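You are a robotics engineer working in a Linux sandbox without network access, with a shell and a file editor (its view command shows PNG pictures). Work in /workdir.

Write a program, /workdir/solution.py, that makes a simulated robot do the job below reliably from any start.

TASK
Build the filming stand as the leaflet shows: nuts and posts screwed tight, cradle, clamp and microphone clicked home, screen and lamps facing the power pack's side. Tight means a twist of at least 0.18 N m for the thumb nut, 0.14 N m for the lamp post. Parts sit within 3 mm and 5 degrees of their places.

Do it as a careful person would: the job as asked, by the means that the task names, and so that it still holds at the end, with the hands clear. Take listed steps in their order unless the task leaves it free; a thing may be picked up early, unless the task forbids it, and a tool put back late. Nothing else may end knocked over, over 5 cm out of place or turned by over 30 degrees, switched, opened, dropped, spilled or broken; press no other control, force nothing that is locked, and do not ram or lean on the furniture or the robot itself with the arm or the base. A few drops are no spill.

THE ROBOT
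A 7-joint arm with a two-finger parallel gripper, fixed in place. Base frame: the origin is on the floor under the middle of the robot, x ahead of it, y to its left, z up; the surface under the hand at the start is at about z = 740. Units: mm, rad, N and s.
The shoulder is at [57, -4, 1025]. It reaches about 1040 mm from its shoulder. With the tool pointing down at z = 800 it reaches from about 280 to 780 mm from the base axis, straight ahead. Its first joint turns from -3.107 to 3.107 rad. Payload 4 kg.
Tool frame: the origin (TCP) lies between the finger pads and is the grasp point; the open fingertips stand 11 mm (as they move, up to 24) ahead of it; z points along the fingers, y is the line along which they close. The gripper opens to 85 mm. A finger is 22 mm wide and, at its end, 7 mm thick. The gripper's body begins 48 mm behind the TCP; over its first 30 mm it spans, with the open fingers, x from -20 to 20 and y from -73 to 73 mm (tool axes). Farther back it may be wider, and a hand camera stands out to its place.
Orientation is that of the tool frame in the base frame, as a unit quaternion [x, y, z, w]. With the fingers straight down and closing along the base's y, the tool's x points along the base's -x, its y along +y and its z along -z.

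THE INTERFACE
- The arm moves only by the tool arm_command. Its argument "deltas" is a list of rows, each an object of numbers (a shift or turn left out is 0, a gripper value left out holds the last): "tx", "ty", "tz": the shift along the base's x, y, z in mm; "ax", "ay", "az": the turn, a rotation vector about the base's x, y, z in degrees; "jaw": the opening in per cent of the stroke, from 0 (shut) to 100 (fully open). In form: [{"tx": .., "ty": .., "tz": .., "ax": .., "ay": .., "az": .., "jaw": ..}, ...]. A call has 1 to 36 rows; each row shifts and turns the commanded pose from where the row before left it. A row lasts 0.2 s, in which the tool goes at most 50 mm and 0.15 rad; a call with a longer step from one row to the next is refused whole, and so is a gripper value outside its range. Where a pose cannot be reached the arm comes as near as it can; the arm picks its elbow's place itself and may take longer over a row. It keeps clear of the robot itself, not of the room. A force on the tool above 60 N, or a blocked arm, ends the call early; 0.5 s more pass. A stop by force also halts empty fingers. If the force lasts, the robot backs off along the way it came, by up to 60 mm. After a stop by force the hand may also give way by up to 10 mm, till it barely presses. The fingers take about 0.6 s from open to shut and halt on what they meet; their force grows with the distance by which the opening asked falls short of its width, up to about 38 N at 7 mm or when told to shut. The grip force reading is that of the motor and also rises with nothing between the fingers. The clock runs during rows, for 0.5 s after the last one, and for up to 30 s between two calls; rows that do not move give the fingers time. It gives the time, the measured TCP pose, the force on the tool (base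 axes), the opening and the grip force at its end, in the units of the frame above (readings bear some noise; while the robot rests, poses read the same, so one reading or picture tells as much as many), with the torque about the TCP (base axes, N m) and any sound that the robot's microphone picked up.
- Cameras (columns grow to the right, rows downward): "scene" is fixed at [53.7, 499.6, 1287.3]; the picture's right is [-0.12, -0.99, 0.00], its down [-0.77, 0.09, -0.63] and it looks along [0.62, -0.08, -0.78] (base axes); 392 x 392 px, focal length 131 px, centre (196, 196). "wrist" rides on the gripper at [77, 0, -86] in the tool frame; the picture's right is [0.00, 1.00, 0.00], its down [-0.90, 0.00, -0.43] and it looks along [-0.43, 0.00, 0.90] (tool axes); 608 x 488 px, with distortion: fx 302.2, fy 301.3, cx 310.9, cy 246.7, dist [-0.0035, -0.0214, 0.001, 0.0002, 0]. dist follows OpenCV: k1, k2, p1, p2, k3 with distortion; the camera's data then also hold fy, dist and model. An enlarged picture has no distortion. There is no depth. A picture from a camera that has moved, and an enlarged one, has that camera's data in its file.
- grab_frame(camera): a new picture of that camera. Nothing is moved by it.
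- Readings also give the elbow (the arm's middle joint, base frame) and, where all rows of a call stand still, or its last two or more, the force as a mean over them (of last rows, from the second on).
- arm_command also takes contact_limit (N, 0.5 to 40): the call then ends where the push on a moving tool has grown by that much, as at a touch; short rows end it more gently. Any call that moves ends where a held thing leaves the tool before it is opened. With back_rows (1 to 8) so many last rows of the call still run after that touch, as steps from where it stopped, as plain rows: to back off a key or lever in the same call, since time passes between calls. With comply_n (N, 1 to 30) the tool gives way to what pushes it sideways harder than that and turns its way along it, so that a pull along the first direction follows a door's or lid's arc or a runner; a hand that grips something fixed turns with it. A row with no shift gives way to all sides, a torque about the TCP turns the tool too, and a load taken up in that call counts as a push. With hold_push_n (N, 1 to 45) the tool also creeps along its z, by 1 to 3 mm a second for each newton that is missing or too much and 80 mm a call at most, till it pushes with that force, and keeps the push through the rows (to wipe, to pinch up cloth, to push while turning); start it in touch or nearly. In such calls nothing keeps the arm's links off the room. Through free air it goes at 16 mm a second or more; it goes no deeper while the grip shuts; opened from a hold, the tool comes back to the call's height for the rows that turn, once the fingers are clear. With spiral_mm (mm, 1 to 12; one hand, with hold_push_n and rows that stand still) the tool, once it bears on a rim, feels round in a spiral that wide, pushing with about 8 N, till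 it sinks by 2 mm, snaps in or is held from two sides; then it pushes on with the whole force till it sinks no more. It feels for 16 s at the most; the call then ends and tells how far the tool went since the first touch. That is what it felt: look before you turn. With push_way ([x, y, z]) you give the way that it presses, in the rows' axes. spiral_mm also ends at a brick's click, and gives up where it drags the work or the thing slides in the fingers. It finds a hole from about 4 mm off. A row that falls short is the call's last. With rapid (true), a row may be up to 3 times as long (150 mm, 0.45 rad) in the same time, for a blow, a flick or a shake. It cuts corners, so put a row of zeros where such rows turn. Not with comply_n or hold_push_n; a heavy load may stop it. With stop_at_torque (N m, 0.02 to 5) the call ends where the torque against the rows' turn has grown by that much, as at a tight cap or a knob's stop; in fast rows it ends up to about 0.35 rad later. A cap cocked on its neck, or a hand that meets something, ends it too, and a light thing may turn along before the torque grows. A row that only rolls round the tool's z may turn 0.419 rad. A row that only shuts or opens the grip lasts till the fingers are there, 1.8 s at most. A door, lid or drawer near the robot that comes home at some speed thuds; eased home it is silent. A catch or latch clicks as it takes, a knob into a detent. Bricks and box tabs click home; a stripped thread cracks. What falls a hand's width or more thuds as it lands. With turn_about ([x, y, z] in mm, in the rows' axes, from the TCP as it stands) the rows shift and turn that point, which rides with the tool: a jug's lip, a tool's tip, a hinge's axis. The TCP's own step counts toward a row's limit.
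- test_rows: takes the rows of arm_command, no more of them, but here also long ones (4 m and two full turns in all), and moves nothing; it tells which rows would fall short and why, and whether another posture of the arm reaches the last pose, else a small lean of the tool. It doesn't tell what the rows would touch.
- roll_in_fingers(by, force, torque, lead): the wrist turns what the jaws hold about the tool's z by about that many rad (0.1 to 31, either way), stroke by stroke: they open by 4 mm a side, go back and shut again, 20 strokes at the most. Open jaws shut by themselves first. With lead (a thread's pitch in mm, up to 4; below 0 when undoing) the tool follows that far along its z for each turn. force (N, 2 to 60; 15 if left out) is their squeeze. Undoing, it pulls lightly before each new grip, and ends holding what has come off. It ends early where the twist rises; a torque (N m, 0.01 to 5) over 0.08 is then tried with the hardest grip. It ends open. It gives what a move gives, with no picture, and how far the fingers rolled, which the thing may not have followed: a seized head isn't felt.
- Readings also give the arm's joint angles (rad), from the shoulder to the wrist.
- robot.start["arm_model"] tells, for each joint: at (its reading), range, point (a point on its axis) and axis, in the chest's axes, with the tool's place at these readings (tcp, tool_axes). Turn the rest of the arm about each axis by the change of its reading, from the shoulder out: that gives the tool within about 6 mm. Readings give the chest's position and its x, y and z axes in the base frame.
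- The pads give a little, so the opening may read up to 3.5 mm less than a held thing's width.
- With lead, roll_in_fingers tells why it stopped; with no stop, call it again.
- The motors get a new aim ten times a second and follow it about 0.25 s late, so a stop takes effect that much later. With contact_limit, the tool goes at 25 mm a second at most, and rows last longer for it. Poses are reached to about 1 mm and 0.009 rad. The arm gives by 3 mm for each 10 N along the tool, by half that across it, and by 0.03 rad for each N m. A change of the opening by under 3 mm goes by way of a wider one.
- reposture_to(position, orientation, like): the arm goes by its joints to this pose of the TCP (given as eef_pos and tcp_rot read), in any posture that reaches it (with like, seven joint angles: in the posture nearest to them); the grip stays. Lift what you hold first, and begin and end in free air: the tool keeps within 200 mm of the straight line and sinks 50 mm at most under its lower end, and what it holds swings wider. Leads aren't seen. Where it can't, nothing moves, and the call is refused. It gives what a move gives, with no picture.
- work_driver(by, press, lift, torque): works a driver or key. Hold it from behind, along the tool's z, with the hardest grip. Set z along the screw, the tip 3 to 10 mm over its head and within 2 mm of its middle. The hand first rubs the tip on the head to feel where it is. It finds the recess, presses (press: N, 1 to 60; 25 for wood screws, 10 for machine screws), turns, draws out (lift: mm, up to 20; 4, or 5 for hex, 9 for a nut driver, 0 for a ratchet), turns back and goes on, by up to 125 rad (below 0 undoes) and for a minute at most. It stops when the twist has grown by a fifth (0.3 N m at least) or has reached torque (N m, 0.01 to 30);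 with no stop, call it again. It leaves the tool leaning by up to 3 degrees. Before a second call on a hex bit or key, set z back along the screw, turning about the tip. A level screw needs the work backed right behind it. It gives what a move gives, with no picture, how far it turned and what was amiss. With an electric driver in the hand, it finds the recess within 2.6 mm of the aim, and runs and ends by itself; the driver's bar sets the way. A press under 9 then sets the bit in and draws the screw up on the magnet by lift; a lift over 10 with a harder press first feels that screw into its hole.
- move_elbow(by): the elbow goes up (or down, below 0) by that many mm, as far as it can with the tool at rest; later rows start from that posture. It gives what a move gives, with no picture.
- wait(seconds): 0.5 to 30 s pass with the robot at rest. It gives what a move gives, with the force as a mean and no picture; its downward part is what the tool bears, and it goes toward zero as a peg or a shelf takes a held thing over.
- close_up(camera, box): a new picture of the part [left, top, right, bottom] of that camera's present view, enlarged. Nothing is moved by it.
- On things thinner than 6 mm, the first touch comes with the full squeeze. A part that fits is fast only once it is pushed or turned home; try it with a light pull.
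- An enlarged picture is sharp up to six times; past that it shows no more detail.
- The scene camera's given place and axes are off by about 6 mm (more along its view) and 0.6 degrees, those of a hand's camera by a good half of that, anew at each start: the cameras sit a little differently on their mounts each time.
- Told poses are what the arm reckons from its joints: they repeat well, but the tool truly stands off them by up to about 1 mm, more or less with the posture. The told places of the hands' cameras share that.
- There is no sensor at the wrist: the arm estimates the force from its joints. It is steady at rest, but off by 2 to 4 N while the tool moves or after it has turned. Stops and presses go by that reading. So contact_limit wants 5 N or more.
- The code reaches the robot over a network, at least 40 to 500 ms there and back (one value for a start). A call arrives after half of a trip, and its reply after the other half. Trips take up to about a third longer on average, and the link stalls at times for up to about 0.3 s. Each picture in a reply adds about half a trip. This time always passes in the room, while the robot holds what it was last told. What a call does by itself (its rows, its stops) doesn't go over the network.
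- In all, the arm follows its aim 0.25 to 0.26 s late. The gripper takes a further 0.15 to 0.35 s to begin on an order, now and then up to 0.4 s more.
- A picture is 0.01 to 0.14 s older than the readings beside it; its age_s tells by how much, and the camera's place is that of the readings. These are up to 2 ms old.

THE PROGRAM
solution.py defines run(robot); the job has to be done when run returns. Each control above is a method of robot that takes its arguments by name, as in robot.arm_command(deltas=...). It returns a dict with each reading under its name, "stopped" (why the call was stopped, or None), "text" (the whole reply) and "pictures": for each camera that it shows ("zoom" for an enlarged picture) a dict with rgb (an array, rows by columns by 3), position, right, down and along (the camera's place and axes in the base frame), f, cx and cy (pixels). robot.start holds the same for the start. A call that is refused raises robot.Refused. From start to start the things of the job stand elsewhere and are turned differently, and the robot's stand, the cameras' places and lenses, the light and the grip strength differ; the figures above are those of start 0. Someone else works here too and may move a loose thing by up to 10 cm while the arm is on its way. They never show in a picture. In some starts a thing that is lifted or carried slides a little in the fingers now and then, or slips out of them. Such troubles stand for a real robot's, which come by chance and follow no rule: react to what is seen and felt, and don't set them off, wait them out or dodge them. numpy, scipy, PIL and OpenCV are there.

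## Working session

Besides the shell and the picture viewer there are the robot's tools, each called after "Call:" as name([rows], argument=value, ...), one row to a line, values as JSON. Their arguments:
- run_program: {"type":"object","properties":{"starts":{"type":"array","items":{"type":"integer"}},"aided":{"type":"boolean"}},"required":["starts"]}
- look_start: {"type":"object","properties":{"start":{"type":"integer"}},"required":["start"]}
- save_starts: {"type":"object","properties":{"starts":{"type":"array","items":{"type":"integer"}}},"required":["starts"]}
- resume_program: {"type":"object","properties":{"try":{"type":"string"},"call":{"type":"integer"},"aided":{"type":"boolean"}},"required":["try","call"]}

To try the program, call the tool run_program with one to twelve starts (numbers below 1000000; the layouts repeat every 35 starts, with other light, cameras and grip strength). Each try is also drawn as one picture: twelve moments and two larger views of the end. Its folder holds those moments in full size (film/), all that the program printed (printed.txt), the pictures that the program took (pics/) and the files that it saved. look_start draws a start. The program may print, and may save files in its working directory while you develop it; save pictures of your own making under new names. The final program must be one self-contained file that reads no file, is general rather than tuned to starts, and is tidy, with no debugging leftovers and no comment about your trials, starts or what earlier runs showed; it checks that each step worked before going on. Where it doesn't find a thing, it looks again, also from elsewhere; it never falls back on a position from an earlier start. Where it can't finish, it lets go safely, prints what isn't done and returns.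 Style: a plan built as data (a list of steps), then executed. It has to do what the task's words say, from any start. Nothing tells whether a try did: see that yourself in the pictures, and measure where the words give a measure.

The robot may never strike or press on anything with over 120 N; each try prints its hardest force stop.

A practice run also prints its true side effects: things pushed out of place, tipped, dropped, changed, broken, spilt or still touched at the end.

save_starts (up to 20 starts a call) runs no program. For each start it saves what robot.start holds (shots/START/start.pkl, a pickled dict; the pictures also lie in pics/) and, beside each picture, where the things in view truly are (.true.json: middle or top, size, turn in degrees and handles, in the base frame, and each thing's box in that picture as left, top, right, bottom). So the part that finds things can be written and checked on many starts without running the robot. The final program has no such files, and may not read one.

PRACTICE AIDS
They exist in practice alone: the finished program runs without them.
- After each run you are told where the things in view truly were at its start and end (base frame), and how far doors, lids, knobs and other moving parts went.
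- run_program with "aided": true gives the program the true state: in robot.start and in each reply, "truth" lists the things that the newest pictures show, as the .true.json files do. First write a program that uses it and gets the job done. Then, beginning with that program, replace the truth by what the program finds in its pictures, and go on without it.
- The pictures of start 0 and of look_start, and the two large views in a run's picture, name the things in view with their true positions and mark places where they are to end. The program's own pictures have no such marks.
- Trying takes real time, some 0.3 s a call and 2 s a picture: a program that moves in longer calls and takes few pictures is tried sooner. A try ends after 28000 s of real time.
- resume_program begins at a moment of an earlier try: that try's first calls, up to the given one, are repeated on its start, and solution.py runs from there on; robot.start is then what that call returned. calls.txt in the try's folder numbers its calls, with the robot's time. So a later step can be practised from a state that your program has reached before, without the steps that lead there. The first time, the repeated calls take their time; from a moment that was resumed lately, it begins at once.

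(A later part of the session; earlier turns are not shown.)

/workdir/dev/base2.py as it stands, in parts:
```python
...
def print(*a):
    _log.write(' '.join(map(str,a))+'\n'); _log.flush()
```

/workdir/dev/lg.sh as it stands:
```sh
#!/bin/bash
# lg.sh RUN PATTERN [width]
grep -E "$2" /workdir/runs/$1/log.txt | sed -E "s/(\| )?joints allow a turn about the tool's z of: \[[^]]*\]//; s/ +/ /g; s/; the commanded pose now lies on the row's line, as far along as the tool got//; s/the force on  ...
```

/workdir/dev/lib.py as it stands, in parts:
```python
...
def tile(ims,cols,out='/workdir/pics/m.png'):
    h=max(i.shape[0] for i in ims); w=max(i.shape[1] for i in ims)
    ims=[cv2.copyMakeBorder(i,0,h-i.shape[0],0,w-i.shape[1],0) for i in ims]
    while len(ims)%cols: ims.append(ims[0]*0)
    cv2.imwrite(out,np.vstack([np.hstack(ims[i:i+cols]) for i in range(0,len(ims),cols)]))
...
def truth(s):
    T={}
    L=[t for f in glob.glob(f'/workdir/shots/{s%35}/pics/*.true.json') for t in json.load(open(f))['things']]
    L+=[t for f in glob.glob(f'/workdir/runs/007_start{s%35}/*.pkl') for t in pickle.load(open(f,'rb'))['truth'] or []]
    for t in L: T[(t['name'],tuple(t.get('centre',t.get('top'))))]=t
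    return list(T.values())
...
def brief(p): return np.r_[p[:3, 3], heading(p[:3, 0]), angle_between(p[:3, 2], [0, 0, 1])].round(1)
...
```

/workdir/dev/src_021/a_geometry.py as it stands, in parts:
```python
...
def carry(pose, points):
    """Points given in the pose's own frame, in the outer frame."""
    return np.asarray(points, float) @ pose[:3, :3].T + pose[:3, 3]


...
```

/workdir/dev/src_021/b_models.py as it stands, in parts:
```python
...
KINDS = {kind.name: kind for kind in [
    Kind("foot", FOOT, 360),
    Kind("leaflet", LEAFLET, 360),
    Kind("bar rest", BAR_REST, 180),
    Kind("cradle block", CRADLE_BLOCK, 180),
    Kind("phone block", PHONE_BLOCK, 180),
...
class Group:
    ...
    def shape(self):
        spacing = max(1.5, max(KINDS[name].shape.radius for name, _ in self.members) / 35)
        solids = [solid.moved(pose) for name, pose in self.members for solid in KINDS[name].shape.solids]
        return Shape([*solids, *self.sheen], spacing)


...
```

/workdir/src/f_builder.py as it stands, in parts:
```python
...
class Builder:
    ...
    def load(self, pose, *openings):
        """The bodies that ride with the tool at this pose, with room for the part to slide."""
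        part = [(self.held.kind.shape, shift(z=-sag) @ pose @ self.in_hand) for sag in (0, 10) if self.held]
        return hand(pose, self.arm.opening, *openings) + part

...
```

Call:
run_program(starts=[212,214,231,232,233,234,235,236,237,238], aided=true)

```text
start 212: the program ran to its end; ended at 1752 s after 694 calls; force stops 0; side effects: none; picture: runs/029_start212/film.png
truly, at the start (base frame, mm): cross bar middle [502.0, 478.0, 759.0], turned -44.0 degrees; spacer tube middle [157.0, 433.0, 757.0], turned 142.0 degrees; video lamp middle [258.0, 355.0, 764.0], turned -102.0 degrees; warm filter middle [690.0, 390.0, 775.0], turned -48.0 degrees; spacer tube middle [352.0, 297.0, 757.0], turned 175.0 degrees; video lamp middle [784.0, 226.0, 764.0], turned -82.0 degrees; warm filter middle [746.0, 328.0, 775.0], turned -48.0 degrees; filming phone middle [342.0, 680.0, 774.0], turned -37.0 degrees; foam windscreen middle [207.0, 485.0, 755.0], turned 74.0 degrees; power pack middle [543.0, 241.0, 752.0], turned -122.0 degrees; shutter remote middle [469.0, 137.0, 747.0], turned 54.0 degrees; thumb nut middle [362.0, 223.0, 747.0], turned 9.0 degrees; lamp post middle [645.0, 160.0, 768.0], turned 166.0 degrees; thumb nut middle [69.0, 509.0, 747.0], turned -133.0 degrees; lamp post middle [698.0, 181.0, 768.0], turned 88.0 degrees; phone cradle middle [253.0, 635.0, 771.0], turned -42.0 degrees
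truly, at the end (base frame, mm): cross bar middle [432.0, 417.0, 797.0], turned -45.0 degrees; spacer tube middle [498.0, 351.0, 771.0], turned 111.0 degrees; video lamp middle [533.0, 310.0, 866.0], turned -43.0 degrees; warm filter middle [316.0, 511.0, 875.0], turned 135.0 degrees; spacer tube middle [365.0, 484.0, 771.0], turned -157.0 degrees; video lamp middle [324.0, 520.0, 866.0], turned -45.0 degrees; warm filter middle [525.0, 301.0, 875.0], turned -43.0 degrees; filming phone middle [432.0, 417.0, 830.0], turned -46.0 degrees; foam windscreen middle [432.0, 417.0, 912.0], turned 71.0 degrees; power pack middle [365.0, 393.0, 766.0], turned -45.0 degrees; shutter remote middle [425.0, 334.0, 761.0], turned 81.0 degrees; thumb nut middle [365.0, 484.0, 804.0], turned 12.0 degrees; lamp post middle [328.0, 522.0, 825.0], turned -164.0 degrees; thumb nut middle [498.0, 351.0, 804.0], turned 165.0 degrees; lamp post middle [536.0, 313.0, 825.0], turned 110.0 degrees; phone cradle middle [432.0, 417.0, 816.0], turned -45.0 degrees

start 214: the program ran to its end; ended at 2052 s after 813 calls; force stops 0; side effects: none; picture: runs/029_start214/film.png
truly, at the start (base frame, mm): cross bar middle [554.0, 467.0, 759.0], turned -37.0 degrees; spacer tube middle [323.0, 338.0, 757.0], turned -95.0 degrees; video lamp middle [564.0, 177.0, 764.0], turned 47.0 degrees; warm filter middle [765.0, 297.0, 775.0], turned -25.0 degrees; spacer tube middle [365.0, 262.0, 757.0], turned -51.0 degrees; video lamp middle [643.0, 251.0, 764.0], turned -159.0 degrees; warm filter middle [842.0, 262.0, 775.0], turned -25.0 degrees; filming phone middle [354.0, 685.0, 774.0], turned -13.0 degrees; foam windscreen middle [181.0, 454.0, 755.0], turned -68.0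 degrees; power pack middle [677.0, 124.0, 752.0], turned 78.0 degrees; shutter remote middle [484.0, 78.0, 747.0], turned -152.0 degrees; thumb nut middle [108.0, 504.0, 747.0], turned -169.0 degrees; lamp post middle [442.0, 197.0, 768.0], turned 168.0 degrees; thumb nut middle [273.0, 492.0, 747.0], turned 100.0 degrees; lamp post middle [306.0, 262.0, 768.0], turned -125.0 degrees; phone cradle middle [301.0, 584.0, 771.0], turned -45.0 degrees
truly, at the end (base frame, mm): cross bar middle [467.0, 382.0, 797.0], turned 135.0 degrees; spacer tube middle [399.0, 449.0, 771.0], turned -95.0 degrees; video lamp middle [570.0, 275.0, 866.0], turned -45.0 degrees; warm filter middle [352.0, 474.0, 875.0], turned 136.0 degrees; spacer tube middle [533.0, 316.0, 771.0], turned -35.0 degrees; video lamp middle [359.0, 483.0, 866.0], turned -44.0 degrees; warm filter middle [561.0, 267.0, 875.0], turned -45.0 degrees; filming phone middle [468.0, 382.0, 830.0], turned -45.0 degrees; foam windscreen middle [468.0, 381.0, 912.0], turned 149.0 degrees; power pack middle [400.0, 358.0, 766.0], turned 135.0 degrees; shutter remote middle [461.0, 298.0, 761.0], turned 151.0 degrees; thumb nut middle [400.0, 448.0, 804.0], turned 144.0 degrees; lamp post middle [572.0, 277.0, 825.0], turned 168.0 degrees; thumb nut middle [533.0, 316.0, 804.0], turned 51.0 degrees; lamp post middle [362.0, 486.0, 825.0], turned -103.0 degrees; phone cradle middle [467.0, 382.0, 816.0], turned -45.0 degrees

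start 231: the program ran to its end; ended at 3410 s after 1244 calls; force stops 0; side effects: none; picture: runs/029_start231/film.png
truly, at the start (base frame, mm): cross bar middle [600.0, 267.0, 759.0], turned -88.0 degrees; spacer tube middle [321.0, 205.0, 757.0], turned -1.0 degrees; video lamp middle [383.0, 44.0, 764.0], turned -125.0 degrees; warm filter middle [613.0, 43.0, 775.0], turned -101.0 degrees; spacer tube middle [395.0, 539.0, 757.0], turned -29.0 degrees; video lamp middle [470.0, 45.0, 764.0], turned 2.0 degrees; warm filter middle [597.0, -40.0, 775.0], turned -101.0 degrees; filming phone middle [627.0, 542.0, 774.0], turned -82.0 degrees; foam windscreen middle [307.0, 361.0, 755.0], turned -163.0 degrees; power pack middle [304.0, 25.0, 752.0], turned -98.0 degrees; shutter remote middle [455.0, -149.0, 747.0], turned -156.0 degrees; thumb nut middle [344.0, 494.0, 747.0], turned 67.0 degrees; lamp post middle [737.0, 60.0, 768.0], turned 0.0 degrees; thumb nut middle [368.0, 589.0, 747.0], turned 10.0 degrees; lamp post middle [404.0, 135.0, 768.0], turned -61.0 degrees; phone cradle middle [537.0, 548.0, 771.0], turned -98.0 degrees
truly, at the end (base frame, mm): cross bar middle [499.0, 290.0, 797.0], turned -90.0 degrees; spacer tube middle [500.0, 384.0, 771.0], turned 2.0 degrees; video lamp middle [495.0, 439.0, 866.0], turned -110.0 degrees; warm filter middle [484.0, 443.0, 875.0], turned -110.0 degrees; video lamp middle [495.0, 142.0, 866.0], turned -90.0 degrees; warm filter middle [484.0, 142.0, 875.0], turned -90.0 degrees; filming phone middle [499.0, 290.0, 830.0], turned -90.0 degrees; foam windscreen middle [288.0, 340.0, 755.0], turned -159.0 degrees; power pack middle [436.0, 319.0, 766.0], turned -90.0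 degrees; shutter remote middle [435.0, 235.0, 761.0], turned -41.0 degrees; thumb nut middle [500.0, 196.0, 804.0], turned 39.0 degrees; lamp post middle [499.0, 438.0, 825.0], turned -54.0 degrees; thumb nut middle [499.0, 384.0, 804.0], turned -29.0 degrees; lamp post middle [499.0, 142.0, 825.0], turned -86.0 degrees; phone cradle middle [499.0, 290.0, 816.0], turned 90.0 degrees; top clamp middle [499.0, 290.0, 863.0], turned 90.0 degrees
Not done: right lamp, right filter, microphone, windscreen (the filter can't be grasped where it is)

start 232: the program ran to its end; ended at 1554 s after 634 calls; force stops 0; side effects: none; picture: runs/029_start232/film.png
truly, at the start (base frame, mm): cross bar middle [523.0, 484.0, 759.0], turned -45.0 degrees; spacer tube middle [277.0, 306.0, 757.0], turned -124.0 degrees; video lamp middle [365.0, 262.0, 764.0], turned -175.0 degrees; warm filter middle [669.0, 183.0, 775.0], turned -66.0 degrees; spacer tube middle [85.0, 465.0, 757.0], turned -89.0 degrees; video lamp middle [460.0, 115.0, 764.0], turned 159.0 degrees; filming phone middle [321.0, 685.0, 774.0], turned -41.0 degrees; foam windscreen middle [13.0, 563.0, 755.0], turned 171.0 degrees; power pack middle [479.0, 209.0, 752.0], turned 114.0 degrees; shutter remote middle [612.0, 318.0, 747.0], turned 165.0 degrees; thumb nut middle [412.0, 703.0, 747.0], turned -141.0 degrees; lamp post middle [391.0, 175.0, 768.0], turned -9.0 degrees; thumb nut middle [226.0, 417.0, 747.0], turned -112.0 degrees; lamp post middle [185.0, 367.0, 768.0], turned -46.0 degrees; phone cradle middle [268.0, 623.0, 771.0], turned -48.0 degrees; top clamp middle [147.0, 415.0, 751.0], turned 100.0 degrees
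truly, at the end (base frame, mm): cross bar middle [431.0, 418.0, 797.0], turned -45.0 degrees; spacer tube middle [365.0, 484.0, 771.0], turned -110.0 degrees; video lamp middle [533.0, 311.0, 866.0], turned -46.0 degrees; warm filter middle [524.0, 303.0, 875.0], turned -45.0 degrees; spacer tube middle [498.0, 351.0, 771.0], turned -133.0 degrees; video lamp middle [324.0, 520.0, 866.0], turned -45.0 degrees; warm filter middle [315.0, 512.0, 875.0], turned 135.0 degrees; filming phone middle [432.0, 418.0, 830.0], turned -45.0 degrees; foam windscreen middle [431.0, 418.0, 912.0], turned 129.0 degrees; power pack middle [365.0, 393.0, 766.0], turned 135.0 degrees; shutter remote middle [425.0, 333.0, 761.0], turned -177.0 degrees; thumb nut middle [498.0, 351.0, 804.0], turned -96.0 degrees; lamp post middle [326.0, 522.0, 825.0], turned 17.0 degrees; thumb nut middle [365.0, 484.0, 804.0], turned -162.0 degrees; lamp post middle [536.0, 314.0, 825.0], turned -131.0 degrees; phone cradle middle [431.0, 418.0, 816.0], turned -45.0 degrees

start 233: the program ran to its end; ended at 2309 s after 921 calls; force stops 0; side effects: none; picture: runs/029_start233/film.png
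truly, at the start (base frame, mm): cross bar middle [597.0, 101.0, 759.0], turned -90.0 degrees; spacer tube middle [286.0, 394.0, 757.0], turned 35.0 degrees; video lamp middle [611.0, -278.0, 764.0], turned 155.0 degrees; warm filter middle [491.0, -138.0, 775.0], turned -93.0 degrees; spacer tube middle [294.0, 485.0, 757.0], turned 84.0 degrees; video lamp middle [729.0, -317.0, 764.0], turned -101.0 degrees; warm filter middle [487.0, -222.0, 775.0], turned -93.0 degrees; filming phone middle [715.0, 328.0, 774.0], turned -84.0 degrees; foam windscreen middle [408.0, 432.0, 755.0], turned 167.0 degrees; power pack middle [342.0, -17.0, 752.0], turned 21.0 degrees; shutter remote middle [368.0, -162.0, 747.0], turned 159.0 degrees; thumb nut middle [452.0, 263.0, 747.0], turned 12.0 degrees; lamp post middle [339.0, -213.0, 768.0], turned 171.0 degrees; thumb nut middle [323.0, 265.0, 747.0], turned -120.0 degrees; lamp post middle [528.0, -293.0, 768.0], turned -87.0 degrees; phone cradle middle [517.0, 351.0, 771.0], turned -88.0 degrees
truly, at the end (base frame, mm): cross bar middle [499.0, 89.0, 797.0], turned -90.0 degrees; spacer tube middle [499.0, 184.0, 771.0], turned 7.0 degrees; video lamp middle [495.0, 237.0, 866.0], turned -90.0 degrees; warm filter middle [483.0, 236.0, 875.0], turned 90.0 degrees; spacer tube middle [499.0, -5.0, 771.0], turned 39.0 degrees; video lamp middle [495.0, -59.0, 866.0], turned -90.0 degrees; warm filter middle [483.0, -58.0, 875.0], turned 90.0 degrees; filming phone middle [499.0, 89.0, 830.0], turned -90.0 degrees; foam windscreen middle [500.0, 89.0, 912.0], turned 137.0 degrees; power pack middle [436.0, 120.0, 766.0], turned 90.0 degrees; shutter remote middle [436.0, 35.0, 761.0], turned 162.0 degrees; thumb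 nut middle [499.0, 184.0, 804.0], turned 35.0 degrees; lamp post middle [499.0, 237.0, 825.0], turned 62.0 degrees; thumb nut middle [499.0, -4.0, 804.0], turned -173.0 degrees; lamp post middle [499.0, -59.0, 825.0], turned -30.0 degrees; phone cradle middle [499.0, 89.0, 816.0], turned -90.0 degrees

start 234: the program ran to its end; ended at 10019 s after 2549 calls; force stops 0; side effects: none; picture: runs/029_start234/film.png
truly, at the start (base frame, mm): cross bar middle [543.0, 447.0, 759.0], turned -42.0 degrees; spacer tube middle [412.0, 138.0, 757.0], turned -59.0 degrees; video lamp middle [393.0, 232.0, 764.0], turned -177.0 degrees; warm filter middle [734.0, 257.0, 775.0], turned -13.0 degrees; spacer tube middle [343.0, 279.0, 757.0], turned -22.0 degrees; video lamp middle [516.0, 81.0, 764.0], turned -161.0 degrees; warm filter middle [816.0, 239.0, 775.0], turned -13.0 degrees; filming phone middle [362.0, 647.0, 774.0], turned -48.0 degrees; foam windscreen middle [169.0, 422.0, 755.0], turned 51.0 degrees; power pack middle [563.0, 184.0, 752.0], turned -48.0 degrees; shutter remote middle [608.0, 279.0, 747.0], turned -158.0 degrees; lamp post middle [252.0, 291.0, 768.0], turned 89.0 degrees; lamp post middle [476.0, 171.0, 768.0], turned 99.0 degrees; phone cradle middle [313.0, 571.0, 778.0], turned 134.0 degrees; top clamp middle [82.0, 527.0, 751.0], turned -117.0 degrees; stand foot middle [447.0, 362.0, 776.0], turned -45.0 degrees
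truly, at the end (base frame, mm): cross bar middle [466.0, 382.0, 797.0], turned 135.0 degrees; spacer tube middle [399.0, 448.0, 771.0], turned 0.0 degrees; video lamp middle [359.0, 483.0, 866.0], turned -44.0 degrees; warm filter middle [350.0, 474.0, 875.0], turned 136.0 degrees; spacer tube middle [533.0, 316.0, 771.0], turned -68.0 degrees; video lamp middle [569.0, 274.0, 866.0], turned -44.0 degrees; filming phone middle [467.0, 381.0, 830.0], turned -45.0 degrees; foam windscreen middle [466.0, 381.0, 912.0], turned 36.0 degrees; power pack middle [400.0, 358.0, 766.0], turned 135.0 degrees; shutter remote middle [460.0, 298.0, 761.0], turned -124.0 degrees; thumb nut middle [399.0, 448.0, 804.0], turned -68.0 degrees; lamp post middle [361.0, 486.0, 825.0], turned 108.0 degrees; thumb nut middle [533.0, 316.0, 804.0], turned 164.0 degrees; lamp post middle [571.0, 277.0, 825.0], turned 109.0 degrees; phone cradle middle [466.0, 382.0, 816.0], turned 135.0 degrees; top clamp middle [467.0, 381.0, 863.0], turned -45.0 degrees
GAVE UP right filter the arm stopped on its way (it fell short)

start 235: the program ran to its end; ended at 4614 s after 1521 calls; force stops 0; side effects: none; picture: runs/029_start235/film.png
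truly, at the start (base frame, mm): cross bar middle [514.0, 557.0, 759.0], turned -50.0 degrees; spacer tube middle [233.0, 567.0, 757.0], turned -16.0 degrees; video lamp middle [477.0, 285.0, 764.0], turned -172.0 degrees; warm filter middle [735.0, 503.0, 775.0], turned -70.0 degrees; spacer tube middle [322.0, 294.0, 757.0], turned -102.0 degrees; video lamp middle [512.0, 190.0, 764.0], turned 143.0 degrees; warm filter middle [764.0, 424.0, 775.0], turned -70.0 degrees; filming phone middle [338.0, 766.0, 774.0], turned -45.0 degrees; foam windscreen middle [147.0, 488.0, 755.0], turned 132.0 degrees; power pack middle [572.0, 116.0, 752.0], turned -139.0 degrees; shutter remote middle [708.0, 333.0, 747.0], turned -178.0 degrees; thumb nut middle [75.0, 661.0, 747.0], turned -136.0 degrees; lamp post middle [586.0, 207.0, 768.0], turned 24.0 degrees; thumb nut middle [261.0, 472.0, 747.0], turned 25.0 degrees; lamp post middle [342.0, 345.0, 768.0], turned 84.0 degrees; phone cradle middle [281.0, 673.0, 771.0], turned -48.0 degrees
truly, at the end (base frame, mm): cross bar middle [432.0, 488.0, 797.0], turned -45.0 degrees; spacer tube middle [497.0, 422.0, 771.0], turned -16.0 degrees; video lamp middle [534.0, 380.0, 866.0], turned -45.0 degrees; warm filter middle [246.0, 395.0, 741.0], turned -7.0 degrees; spacer tube middle [365.0, 554.0, 771.0], turned -71.0 degrees; video lamp middle [325.0, 590.0, 866.0], turned -45.0 degrees; warm filter middle [525.0, 371.0, 875.0], turned -45.0 degrees; filming phone middle [432.0, 488.0, 830.0], turned -45.0 degrees; foam windscreen middle [432.0, 488.0, 912.0], turned 117.0 degrees; power pack middle [365.0, 464.0, 766.0], turned -45.0 degrees; shutter remote middle [425.0, 403.0, 761.0], turned -143.0 degrees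; thumb nut middle [498.0, 421.0, 804.0], turned -122.0 degrees; lamp post middle [327.0, 592.0, 825.0], turned 106.0 degrees; thumb nut middle [365.0, 554.0, 804.0], turned -9.0 degrees; lamp post middle [536.0, 383.0, 825.0], turned 108.0 degrees; phone cradle middle [432.0, 488.0, 816.0], turned -45.0 degrees
GAVE UP right filter the fingers missed the filter

start 236: the program ran to its end; ended at 2866 s after 986 calls; force stops 0; side effects: none; picture: runs/029_start236/film.png
truly, at the start (base frame, mm): cross bar middle [613.0, -54.0, 759.0], turned -95.0 degrees; spacer tube middle [303.0, -19.0, 757.0], turned 108.0 degrees; video lamp middle [378.0, -390.0, 764.0], turned -29.0 degrees; warm filter middle [596.0, -281.0, 775.0], turned -88.0 degrees; spacer tube middle [362.0, -143.0, 757.0], turned -20.0 degrees; video lamp middle [827.0, -306.0, 764.0], turned 177.0 degrees; warm filter middle [599.0, -365.0, 775.0], turned -88.0 degrees; filming phone middle [620.0, 251.0, 774.0], turned -90.0 degrees; foam windscreen middle [387.0, 392.0, 755.0], turned 79.0 degrees; power pack middle [484.0, -247.0, 752.0], turned 60.0 degrees; shutter remote middle [373.0, -308.0, 747.0], turned 96.0 degrees; thumb nut middle [362.0, 242.0, 747.0], turned -33.0 degrees; lamp post middle [351.0, -16.0, 768.0], turned -39.0 degrees; thumb nut middle [356.0, 46.0, 747.0], turned 151.0 degrees; lamp post middle [331.0, -222.0, 768.0], turned 61.0 degrees; phone cradle middle [529.0, 203.0, 771.0], turned -94.0 degrees
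truly, at the end (base frame, mm): cross bar middle [500.0, -60.0, 797.0], turned 90.0 degrees; spacer tube middle [499.0, 34.0, 771.0], turned 126.0 degrees; video lamp middle [496.0, 88.0, 866.0], turned -90.0 degrees; warm filter middle [485.0, -207.0, 875.0], turned -90.0 degrees; spacer tube middle [499.0, -153.0, 771.0], turned -4.0 degrees; video lamp middle [496.0, -208.0, 866.0], turned -91.0 degrees; warm filter middle [484.0, 88.0, 875.0], turned 90.0 degrees; filming phone middle [500.0, -60.0, 830.0], turned -90.0 degrees; foam windscreen middle [500.0, -60.0, 912.0], turned 171.0 degrees; power pack middle [436.0, -30.0, 766.0], turned -90.0 degrees; shutter remote middle [435.0, -115.0, 761.0], turned 155.0 degrees; thumb nut middle [499.0, 34.0, 804.0], turned -73.0 degrees; lamp post middle [500.0, -208.0, 825.0], turned -52.0 degrees; thumb nut middle [500.0, -154.0, 804.0], turned 74.0 degrees; lamp post middle [500.0, 88.0, 825.0], turned 120.0 degrees; phone cradle middle [500.0, -60.0, 816.0], turned -90.0 degrees

start 237: the program ran to its end; ended at 1523 s after 625 calls; force stops 0; side effects: none; picture: runs/029_start237/film.png
truly, at the start (base frame, mm): cross bar middle [561.0, 397.0, 759.0], turned -46.0 degrees; spacer tube middle [324.0, 383.0, 757.0], turned 48.0 degrees; video lamp middle [423.0, 84.0, 764.0], turned -159.0 degrees; spacer tube middle [56.0, 490.0, 757.0], turned 141.0 degrees; video lamp middle [544.0, 145.0, 764.0], turned -141.0 degrees; filming phone middle [402.0, 634.0, 774.0], turned -69.0 degrees; foam windscreen middle [197.0, 523.0, 755.0], turned 160.0 degrees; power pack middle [692.0, -33.0, 752.0], turned -102.0 degrees; shutter remote middle [531.0, -3.0, 747.0], turned 78.0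 degrees; thumb nut middle [172.0, 479.0, 747.0], turned -135.0 degrees; lamp post middle [606.0, -18.0, 768.0], turned 160.0 degrees; thumb nut middle [235.0, 292.0, 747.0], turned -41.0 degrees; lamp post middle [759.0, 210.0, 768.0], turned -32.0 degrees; phone cradle middle [311.0, 525.0, 771.0], turned -34.0 degrees; top clamp middle [64.0, 574.0, 751.0], turned 147.0 degrees; microphone middle [243.0, 441.0, 769.0], turned -70.0 degrees
truly, at the end (base frame, mm): cross bar middle [466.0, 311.0, 797.0], turned 134.0 degrees; spacer tube middle [400.0, 377.0, 771.0], turned -6.0 degrees; video lamp middle [360.0, 414.0, 866.0], turned -45.0 degrees; warm filter middle [352.0, 406.0, 875.0], turned 135.0 degrees; spacer tube middle [532.0, 244.0, 771.0], turned 80.0 degrees; video lamp middle [566.0, 203.0, 866.0], turned -47.0 degrees; warm filter middle [558.0, 195.0, 875.0], turned -46.0 degrees; filming phone middle [466.0, 311.0, 830.0], turned -46.0 degrees; foam windscreen middle [466.0, 312.0, 912.0], turned 126.0 degrees; power pack middle [400.0, 287.0, 766.0], turned -45.0 degrees; shutter remote middle [459.0, 226.0, 761.0], turned 147.0 degrees; thumb nut middle [532.0, 243.0, 804.0], turned 130.0 degrees; lamp post middle [363.0, 417.0, 825.0], turned -73.0 degrees; thumb nut middle [400.0, 377.0, 804.0], turned -79.0 degrees; lamp post middle [569.0, 205.0, 825.0], turned -15.0 degrees; phone cradle middle [466.0, 311.0, 816.0], turned -46.0 degrees

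start 238: the program ran to its end; ended at 2336 s after 845 calls; force stops 0; side effects: none; picture: runs/029_start238/film.png
truly, at the start (base frame, mm): cross bar middle [713.0, 28.0, 759.0], turned -91.0 degrees; spacer tube middle [602.0, 433.0, 757.0], turned 146.0 degrees; video lamp middle [435.0, -71.0, 764.0], turned -28.0 degrees; warm filter middle [752.0, -199.0, 775.0], turned -99.0 degrees; spacer tube middle [541.0, 475.0, 757.0], turned -64.0 degrees; video lamp middle [622.0, -227.0, 764.0], turned -32.0 degrees; warm filter middle [739.0, -282.0, 775.0], turned -99.0 degrees; filming phone middle [798.0, 310.0, 774.0], turned -108.0 degrees; foam windscreen middle [423.0, 390.0, 755.0], turned 79.0 degrees; power pack middle [613.0, -316.0, 752.0], turned 174.0 degrees; shutter remote middle [550.0, -126.0, 747.0], turned 174.0 degrees; thumb nut middle [567.0, 290.0, 747.0], turned -63.0 degrees; lamp post middle [457.0, -143.0, 768.0], turned -105.0 degrees; thumb nut middle [498.0, 352.0, 747.0], turned -14.0 degrees; lamp post middle [525.0, -309.0, 768.0], turned -88.0 degrees; phone cradle middle [646.0, 277.0, 771.0], turned -87.0 degrees
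truly, at the end (base frame, mm): cross bar middle [600.0, 40.0, 797.0], turned -90.0 degrees; video lamp middle [596.0, 187.0, 866.0], turned -89.0 degrees; warm filter middle [585.0, -108.0, 875.0], turned -90.0 degrees; video lamp middle [597.0, -108.0, 866.0], turned -90.0 degrees; warm filter middle [584.0, 187.0, 875.0], turned 90.0 degrees; filming phone middle [600.0, 39.0, 830.0], turned -90.0 degrees; foam windscreen middle [423.0, 390.0, 755.0], turned 79.0 degrees; power pack middle [536.0, 70.0, 766.0], turned -90.0 degrees; shutter remote middle [536.0, -15.0, 761.0], turned -172.0 degrees; thumb nut middle [600.0, -54.0, 804.0], turned -126.0 degrees; lamp post middle [600.0, 188.0, 825.0], turned -60.0 degrees; thumb nut middle [600.0, 134.0, 804.0], turned -53.0 degrees; lamp post middle [601.0, -108.0, 825.0], turned -66.0 degrees; phone cradle middle [600.0, 40.0, 816.0], turned -90.0 degrees; top clamp middle [600.0, 39.0, 863.0], turned -90.0 degrees; cradle block middle [646.0, 277.0, 746.0], turned -87.0 degrees
Not done: microphone, windscreen (a place is out of sight)
```

```bash
cd /workdir; for s in 231 234 235 238; do echo == $s; dev/lg.sh 029_start$s 'TROUBLE|INDUCED|GAVE|UNFOLDED|UNDONE' 110 | head -24; done; for s in 212 214 231 232 233 234 235 236 237 238; do echo $s $(grep SAVED runs/029_start$s/log.txt | tail -1) $(grep -c UNFOLDED runs/029_start$s/log.txt); done
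```

```text
== 231
[2 8] UNFOLDED [ 1. 15. 0. 74. 0. 92. 90.] F[1.5, -0.9, -0.8] T[0.22, 0.24, 0.04] w85.2 g0.0 
[22 58] UNFOLDED [-1. -1. 12. 92. 0. 89. 90.] F[0.9, -1.0, -1.1] T[0.36, 0.3, 0.01] w85.2 g0.0 
[43 134] INDUCED remote 3 3 15 [491.5 2.2 851.7 8.1 179.7]
[43 134] TROUBLE the remote has slipped out
[80 254] TROUBLE the remote has moved
[235 591] INDUCED left spacer 1 3 9 [442.9 479.7 867.5 65.3 179.9]
[235 591] TROUBLE the spacer has slipped out
[274 709] TROUBLE the spacer has slipped out
[596 1654] TROUBLE the cradle has slipped out
[773 2126] INDUCED right filter 4 5 17 [607.8 155. 961.4 81.4 179.7]
[773 2126] TROUBLE the filter has slipped out
[966 2607] TROUBLE the fingers missed the microphone
[1045 2804] TROUBLE the microphone has slipped out
[1059 2836] TROUBLE a place is out of sight
[1073 2894] UNDONE right lamp
[1083 2922] TROUBLE the filter can't be grasped where it is
[1103 2980] TROUBLE the filter can't be grasped where it is
[1123 3041] TROUBLE the filter can't be grasped where it is
[1143 3102] TROUBLE the filter can't be grasped where it is
[1163 3162] TROUBLE the filter can't be grasped where it is
[1183 3220] TROUBLE the filter can't be grasped where it is
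[1203 3282] TROUBLE the filter can't be grasped where it is
[1223 3342] TROUBLE the filter can't be grasped where it is
[1243 3403] TROUBLE the filter can't be grasped where it is
== 234
[30 91] TROUBLE the remote has moved
[90 270] TROUBLE the power pack did not go in
[100 292] UNDONE remote
[145 402] INDUCED left spacer 0 3 13 [420.8 167.5 861.8 19.2 179.7]
[145 402] TROUBLE the spacer has slipped out
[423 1218] INDUCED left lamp 5 4 22 [400.3 300.4 904.4 -48.6 179.9]
[423 1218] TROUBLE the lamp has slipped out
[545 1577] INDUCED right filter 4 6 18 [789.2 232.1 995.5 -13.8 163. ]
[545 1577] TROUBLE the filter has slipped out
[639 1849] TROUBLE the filter has slipped out
[1205 4418] TROUBLE something is in the way to the filter
[1261 4569] TROUBLE something is in the way to the filter
[1798 7096] TROUBLE something is in the way to the filter
[1844 7241] TROUBLE something is in the way to the filter
[1943 7570] TROUBLE the fingers missed the filter
[2277 8929] TROUBLE the filter does not stay put
[2443 9740] TROUBLE the arm stopped on its way (it fell short)
[2443 9740] GAVE UP right filter the arm stopped on its way (it fell short)
== 235
[56 120] INDUCED power pack 6 3 18 [496. 321.6 853.1 91.3 179.6]
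[56 120] TROUBLE the power pack has slipped out
[180 432] TROUBLE the spacer has moved
[253 596] INDUCED left thumb nut 0 3 12 [114.9 656.4 850.7 85.1 179.7]
[253 596] TROUBLE the thumb nut has slipped out
[620 1484] TROUBLE the filter did not go in
[660 1557] TROUBLE the filter did not go in
[708 1649] TROUBLE the right filter does not sit right
[836 2157] TROUBLE the filter can't be brought into a good grasp
[946 2598] TROUBLE the filter can't be brought into a good grasp
[1054 3032] TROUBLE the filter can't be brought into a good grasp
[1163 3465] TROUBLE the filter can't be brought into a good grasp
[1271 3885] TROUBLE the filter can't be brought into a good grasp
[1365 4231] TROUBLE the fingers missed the filter
[1365 4231] GAVE UP right filter the fingers missed the filter
[1417 4321] INDUCED clamp 2 3 8 [416.3 456.1 901.6 42.6 170.1]
[1417 4321] TROUBLE the clamp has slipped out
== 238
[424 1097] INDUCED phone 6 5 21 [741.3 219.2 935.2 76.6 167.5]
[424 1097] TROUBLE the phone has slipped out
[562 1482] TROUBLE the phone does not sit right
[657 1746] INDUCED microphone 3 2 10 [564.3 106.3 917. 19.7 179.9]
[657 1746] TROUBLE the microphone has slipped out
[669 1777] TROUBLE a place is out of sight
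[694 1871] TROUBLE a place is out of sight
[719 1948] TROUBLE a place is out of sight
[744 2023] TROUBLE a place is out of sight
[769 2102] TROUBLE a place is out of sight
[794 2180] TROUBLE a place is out of sight
[819 2258] TROUBLE a place is out of sight
[844 2333] TROUBLE a place is out of sight
[844 2333] GAVE UP microphone a place is out of sight
212 [668 1675] SAVED 668 real 3176 cpu 360 0
214 [788 1971] SAVED 788 real 3532 cpu 414 0
231 [937 2538] SAVED 937 real 4523 cpu 913 2
232 [608 1473] SAVED 608 real 2983 cpu 326 0
233 [900 2238] SAVED 900 real 3822 cpu 407 0
234 [2523 9924] SAVED 2523 real 15975 cpu 4007 0
235 [1504 4563] SAVED 1504 real 7182 cpu 1674 0
236 [965 2787] SAVED 965 real 4600 cpu 663 0
237 [595 1428] SAVED 595 real 2822 cpu 273 0
238 [646 1723] SAVED 646 real 3195 cpu 322 0
```

```bash
cd /workdir; dev/lg.sh 029_start235 'STEP|TROUBLE|hold|probe|lowered|shut|measure (lamp|filter)|grasp cost|seated|NOTE' 165 | awk -F'[][ ]' '$2>560 && $2<712' | cut -c1-165 | head -90
```

```text
[566 1408] measure filter 2 [-0.43 0.95 -0.62 1.8 0.16 1.08] 0.72 [0.67 0.62] v566b
[566 1408] seated left filter [-0.34 0.03 -0.63] 1.25 1.81
[566 1408] STEP right filter
[574 1425] measure filter block 3 [-0.02 -0.09 -0. 0. 0. -0.03] 0.77 [0.74 0.88] v574a
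[574 1425] measure filter 3 [-0.43 -0.15 -0.51 -0.14 0.7 0.22] 0.82 [0.84 0.76] v574b
[574 1425] grasp cost 60.96 ((0, 0, 51), 21.6, 41.6, array([ 36.8 , 834.42, -209.11, -196.76, -7.11, -23.97]), array([ 0., 0., 33.]), True)
[584 1438] measure filter 4 [-0.06 -0.02 0.04 -0. 0. -0.07] 0.82 [0.82 0.75] v584a
[586 1441] measure filter 5 [ 0.04 0.04 -0.07 -0. -0. -0.03] 0.78 [0.6 0.6] v586a
[587 1444] shut [ 0.29 0.19 -0.3 0.13 0.15 0.02] F[0.2, 0.5, 0.7] T[0.08, 0.12, 0.13] w22.0 g40.8  
[595 1454] hold SLID [-9.74 -0. -1.53 0. -9.65 0.02] 0.69 0.91 v595a
[595 1454] measure lamp 1 [-0.12 0.3 -0. -0. -0. -0.09] 0.83 [0.83 0.34] v595c
[598 1458] hold [ 0.37 0.01 0.8 0. 0.44 -0. ] 0.84 0.81 v598a
[598 1458] measure lamp 2 [ 0.13 0.1 0. -0. 0. 0.03] 0.65 [0.47 0.29] v598c
[600 1462] lowered True [-0.57 0.54 43.51 0.09 0.13 0.14] F[-0.9, 0.3, 0.9] T[0.05, -0.19, -0.09] w22.0 g40.4 | stopped in row 6: force
[601 1462] hold [0.29 0.01 0.73 0. 0.35 0. ] 0.81 0.82 v601a
[601 1462] probe (0, 0) True 0.71
[603 1466] lowered True [ 0.76 0.3 43.71 0.07 -0.22 -0.17] F[1.1, -0.9, 1.4] T[0.08, 0.11, 0.06] w22.0 g41.5 | stopped in row 7: force
[604 1466] hold [0.36 0. 0.96 0. 0.43 0. ] 0.85 0.82 v604a
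[604 1466] probe (0, 0.8) True 0.16
[606 1469] lowered True [-0.15 -0.03 43.68 0.07 0.16 -0.24] F[0.7, -0.5, 3.9] T[-0.17, 0.48, 0.23] w22.0 g40.6 | stopped in row 6: force
[607 1469] hold [0.36 0.01 0.71 0. 0.43 0.01] 0.82 0.80 v607a
[607 1469] probe [1.2 0.4] True 0.20
[609 1473] lowered True [-0.08 0.2 43.8 0.01 -0.05 0.24] F[-0.9, -0.8, 0.7] T[0.09, -0.17, -0.09] w22.0 g40.9 | stopped in row 8: force
[610 1473] hold [0.33 0.01 0.82 0. 0.4 0. ] 0.82 0.79 v610a
[610 1473] probe [-1.2 0.4] True 0.14
[612 1476] lowered True [ 0.03 -0.68 43.78 0.01 -0.05 0.24] F[-1.2, -0.5, 2.6] T[0.04, -0.02, 0.07] w22.0 g40.9 | stopped in row 7: force
[613 1476] hold [0.48 0. 0.74 0. 0.57 0.01] 0.83 0.79 v613a
[613 1476] probe (0, -0.8) True 0.45
[615 1479] lowered True [ 0.54 0.14 43.68 -0.05 -0.12 -0.33] F[-1.2, -0.3, 2.0] T[-0.11, 0.09, 0.02] w22.0 g41.2 | stopped in row 6: force
[616 1479] hold [0.29 0.01 0.83 0. 0.35 0. ] 0.84 0.81 v616a
[616 1479] probe [2.4 0.2] True 0.25
[618 1482] lowered True [-0.96 0.3 43.55 0.01 0.14 -0.03] F[2.2, -1.5, 1.6] T[0.09, 0.26, 0.34] w22.0 g41.3 | stopped in row 6: force
[619 1482] hold [0.36 0. 0.93 0. 0.44 0.01] 0.81 0.78 v619a
[619 1482] probe [-2.4 0.2] True 0.66
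[620 1484] TROUBLE the filter did not go in
[630 1498] seated remote [ 0.04 -0.06 0. ] 0.00 0.00
[630 1498] seated power pack [ 0.02 -0.2 0. ] -0.15 0.00
[630 1498] seated cradle [-0.37 0.32 -0. ] 0.06 0.00
[634 1510] measure lamp 2 [-1.16 -0.14 -1.02 0.48 0.4 0.47] 0.71 [0.8 0.91] v634b
[634 1510] seated left lamp [-0.42 0.55 -1.03] 0.63 0.63
[638 1525] measure lamp 2 [ 0.16 -0.27 -0.97 -0.5 -0.1 -0.27] 0.72 [0.74 1. ] v638b
[638 1525] seated right lamp [ 0.11 0.35 -0.96] -0.32 0.51
[642 1534] measure filter 2 [-0.86 -0.4 0.55 0.61 0.07 0.3 ] 0.68 [0.7 0.75] v642b
[642 1534] seated left filter [-0.82 -0.71 0.55] 0.45 0.62
[642 1534] STEP right filter
[652 1548] hold SLID [ 0.8 -0.01 7.92 0. -0.29 0. ] 0.35 0.93 v652a
[652 1548] measure lamp 1 [ 0.2 0.17 0. -0. 0. -0.15] 0.82 [0.82 0.15] v652c
[654 1550] hold [0.01 0. 0.2 0. 0.01 0. ] 0.91 0.93 v654a
[654 1550] measure lamp 2 [ 0.04 -0.04 0. -0. 0. -0.06] 0.78 [0.75 0.16] v654c
[656 1555] lowered False [ 0.45 0.66 37.56 0.16 -0.25 -0.21] F[0.2, 1.2, 4.5] T[-0.25, 0.23, 0.06] w22.0 g40.9 
[657 1555] hold [ 0.06 0. 0.25 0. 0.07 -0. ] 0.92 0.89 v657a
[657 1555] probe (0, 0) False 0.35
[658 1555] hold [ 0.29 -0. 0.22 0. 0.35 -0. ] 0.89 0.88 v658a
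[659 1557] lowered True [-0.04 0.25 37.81 -0.08 0.04 -0.24] F[0.1, -0.9, -1.1] T[0.25, -0.14, 0.09] w22.0 g41.0 | stopped in row 4: force
[660 1557] hold [ 0.2 0. 0.22 0. 0.25 -0. ] 0.90 0.88 v660a
[660 1557] TROUBLE the filter did not go in
[670 1572] seated remote [-0.02 -0.1 0. ] 0.00 0.00
[670 1572] seated power pack [ 0.06 -0.18 0. ] -0.22 0.00
[670 1572] seated cradle [-0.29 0.25 -0. ] 0.03 0.00
[674 1585] measure lamp 2 [-1.07 -0.3 -1.76 0.44 -0.02 0.62] 0.75 [0.79 0.91] v674b
[674 1585] seated left lamp [-0.5 0.4 -1.78] 0.78 0.44
[678 1600] measure lamp 2 [-0.18 -0.08 -1.43 0.14 0.1 -0.21] 0.72 [0.71 1. ] v678b
[678 1600] seated right lamp [ 0.1 0.41 -1.43] -0.47 0.17
[682 1610] measure filter 2 [-0.65 -0.86 -0.03 0.38 -0.08 0.18] 0.66 [0.67 0.68] v682b
[682 1610] seated left filter [-0.69 -1.05 -0.03] 0.33 0.39
[682 1610] STEP right filter
[692 1624] hold SLID [ 0.94 -0. 8.28 -0. 0.2 -0.01] 0.43 0.89 v692a
[692 1624] measure lamp 1 [ 0.14 -0.12 0. -0. 0. 0.01] 0.75 [0.75 0.15] v692c
[694 1627] hold [ 0.17 -0.01 -0.34 -0. 0.23 0.02] 0.88 0.83 v694a
[694 1627] measure lamp 2 [ 0.08 0.1 0. -0. 0. -0. ] 0.73 [0.74 0.15] v694c
[696 1632] lowered False [-0.89 -0.16 34.84 0.03 0.36 0.03] F[0.9, -0.1, -1.7] T[0.09, 0.05, -0.04] w22.0 g40.8 
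[697 1632] hold [-0.2 -0. -0.47 -0. -0.15 0. ] 0.90 0.88 v697a
[697 1632] probe (0, 0) False 0.28
[698 1632] hold [ 0.36 -0.01 -0.39 -0. 0.42 0.01] 0.90 0.81 v698a
[699 1634] lowered True [ 1.26 0.96 30.66 0.35 -0.41 0.02] F[-1.0, 0.2, 1.1] T[0.02, -0.25, 0.07] w22.0 g40.6 | stopped in row 8: force
[700 1634] hold [ 0.17 -0.01 -0.48 -0. 0.21 0.03] 0.90 0.86 v700a
[701 1636] NOTE arm_command heard: thud
[708 1649] measure filter 2 [ 2.11 1.98 -4.61 1.24 -2.21 0.32] 0.27 [0.3 0.57] v708b
[708 1649] TROUBLE the right filter does not sit right
```

```bash
cd /workdir; dev/lg.sh 029_start238 'STEP|TROUBLE|glimpsed|pinned|seek|travel|NOTE' 130 | awk -F'[][ ]' '$2>655 && $2<696'; python3 - <<'EOF'
import pickle
for r,n0,name in (('238',655,'microphone'),('231',1040,'microphone')):
    f=open(f'/workdir/runs/029_start{r}/truth.pkl','rb'); k=0
    try:
        while True:
            n,t=pickle.load(f)
            for x in t:
                if n>n0 and x.get('name')==name and k<2: print(r,n,x); k+=1
    except EOFError: pass
EOF
```

```text
[657 1746] TROUBLE the microphone has slipped out
[660 1753] travel [ 572.3 39.3 1035.3 64.4 180. ] rows 1 7 None 
[662 1759] travel [ 572.3 39.3 1035.3 -55.6 180. ] rows 1 17 None 
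[664 1768] travel [ 563.6 106.1 1029.4 131.9 180. ] rows 1 26 None 
[666 1772] travel [ 563.6 106.1 1029.4 11.9 180. ] rows 1 17 None 
[668 1777] travel [ 563.6 106.1 1029.4 -108.1 180. ] rows 1 17 None 
[669 1777] seek [563.6 106.07 759.41] [] ['microphone']
[669 1777] glimpsed microphone 0.18 [575. 195.1 749. -19.9 88.6]
[669 1777] TROUBLE a place is out of sight
[672 1803] travel [ 572.2 39.2 1035.3 64.4 180. ] rows 1 24 None 
[674 1807] travel [ 572.2 39.2 1035.3 -55.6 180. ] rows 1 17 None 
[676 1815] travel [ 596.8 -109.1 975.3 -171.5 180. ] rows 1 16 None 
[678 1821] travel [ 596.8 -109.1 975.3 8.5 180. ] rows 1 25 None 
[680 1829] travel [596.3 186.4 975.3 179.2 180. ] rows 1 23 None 
[682 1836] travel [596.3 186.4 975.3 -0.8 180. ] rows 1 25 None 
[684 1841] travel [ 585. -109.1 984.5 8.3 180. ] rows 1 8 None 
[686 1847] travel [ 585. -109.1 984.5 -171.7 180. ] rows 1 25 None 
[689 1861] travel [584.4 186.2 984.5 179.5 180. ] rows 1 47 None 
[691 1867] travel [584.4 186.2 984.5 -0.5 180. ] rows 1 25 None 
[692 1867] STEP microphone
[693 1871] travel [574. 179.6 959.4 -0.7 180. ] rows 1 2 None 
[694 1871] TROUBLE a place is out of sight
```

```bash
cd /workdir; cat > dev/t42.py <<'EOF'
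exec(open('/workdir/dev/lib.py').read())
R='/workdir/runs/029_start235/'
def stream(p):
    f=open(p,'rb')
    try:
        while True: yield pickle.load(f)
    except EOFError: pass
want=(586,595,598,601,619,652,657,660,692,697,700,708)
for n,t in stream(R+'truth.pkl'):
    if n in want:
        print(n,[{k:v for k,v in x.items() if k not in('name','box','size','boxes')} for x in t if 'filter' in x['name'] and 'block' not in x['name'] and x.get('middle',[0])[0]>450])
    if n>710: break
ims=[]
for name,s in stream(R+'snaps.pkl'):
    n=int(name[1:-1])
    if n in want and name[-1]=='a':
        print(name,carry(s[1],KINDS['filter'].shape.middle),brief(s[1])[3:],'finger',s[3][:3,3],s[3][:3,2])
        if n in (586,595,601,652,660,700): ims.append(cv2.imdecode(np.frombuffer(s[0],np.uint8),1))
    if n>710: break
tile(ims,3)
EOF
OMP_NUM_THREADS=1 python3 dev/t42.py | cut -c1-220; grep -n -i -A6 '"filter"' src/b_models.py | head -30
```

```text
586 []
595 []
598 []
601 []
619 []
652 []
657 []
660 []
692 []
697 []
700 []
708 []
v586a [736.48 503.   774.26] [110.    0.7] finger [744.34 483.62 794.73] [ 0.4   0.14 -0.91]
v595a [314.87 578.89 947.74] [134.4   9.3] finger [326.88 575.11 965.58] [ 0.31  0.31 -0.9 ]
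v598a [318.68 581.49 924.86] [134.3   0.3] finger [328.4  575.68 944.3 ] [ 0.41  0.4  -0.82]
v601a [318.08 582.82 917.82] [134.7   0.4] finger [327.86 576.99 937.16] [ 0.41  0.41 -0.82]
v619a [316.57 584.43 917.72] [134.5   0.4] finger [326.34 578.53 937.24] [ 0.41  0.41 -0.82]
v652a [319.29 582.66 938.63] [134.1   0.2] finger [328.41 576.1  965.15] [ 0.41  0.41 -0.82]
v657a [318.98 582.95 912.19] [134.1   0.4] finger [327.83 576.31 939.02] [ 0.42  0.41 -0.81]
v660a [318.62 582.57 912.51] [134.1   0.2] finger [327.59 576.03 939.3 ] [ 0.42  0.4  -0.82]
v692a [319.35 583.68 937.25] [134.1   0.1] finger [327.84 576.55 972.06] [ 0.41  0.4  -0.82]
v697a [317.67 581.92 909.83] [134.4   0.4] finger [326.45 575.   944.14] [ 0.41  0.4  -0.82]
v700a [319.4  583.05 905.64] [134.4   0.7] finger [327.6  575.8  940.02] [ 0.42  0.41 -0.81]
v708a [412.12 467.34 768.79] [-45.2   0. ] finger [288.01 611.46 973.56] [-0.  0. -1.]
186:    Kind("filter", FILTER, 180, count=2, two_faced=True, grips=(
187-        Grip((0, 0, 52), 5.5, 2.3, CROSSWISE),
188-        Grip((0, 0, 51), 5.5, 21.6, LENGTHWISE, 30),
189-        *makeshift(5, 49.6, LENGTHWISE, (0, 0, 10), (0, 0, 32)),
190-        *makeshift(5, 58.2, ENDWISE, (0, 0, 29.1)))),
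191-    Kind("clamp", CLAMP, 180, grips=(
192-        Grip((0, 0, 0), 5, 17.4, CROSSWISE),
--
232:            Group((("filter block", shift()), ("filter", shift(-42, 0, 6)), ("filter", shift(42, 0, 6))), 180),
233-            Group((("microphone block", shift()), ("microphone", shift(z=14))), 0),
234-            alone("cradle block")]
235-SINGLES = [*map(alone, ("remote", "power pack", "spacer", "thumb nut", "lamp post", "clamp", "windscreen")),
236-           alone("lamp", lid(55, 25, 47.8, "white"))]
```

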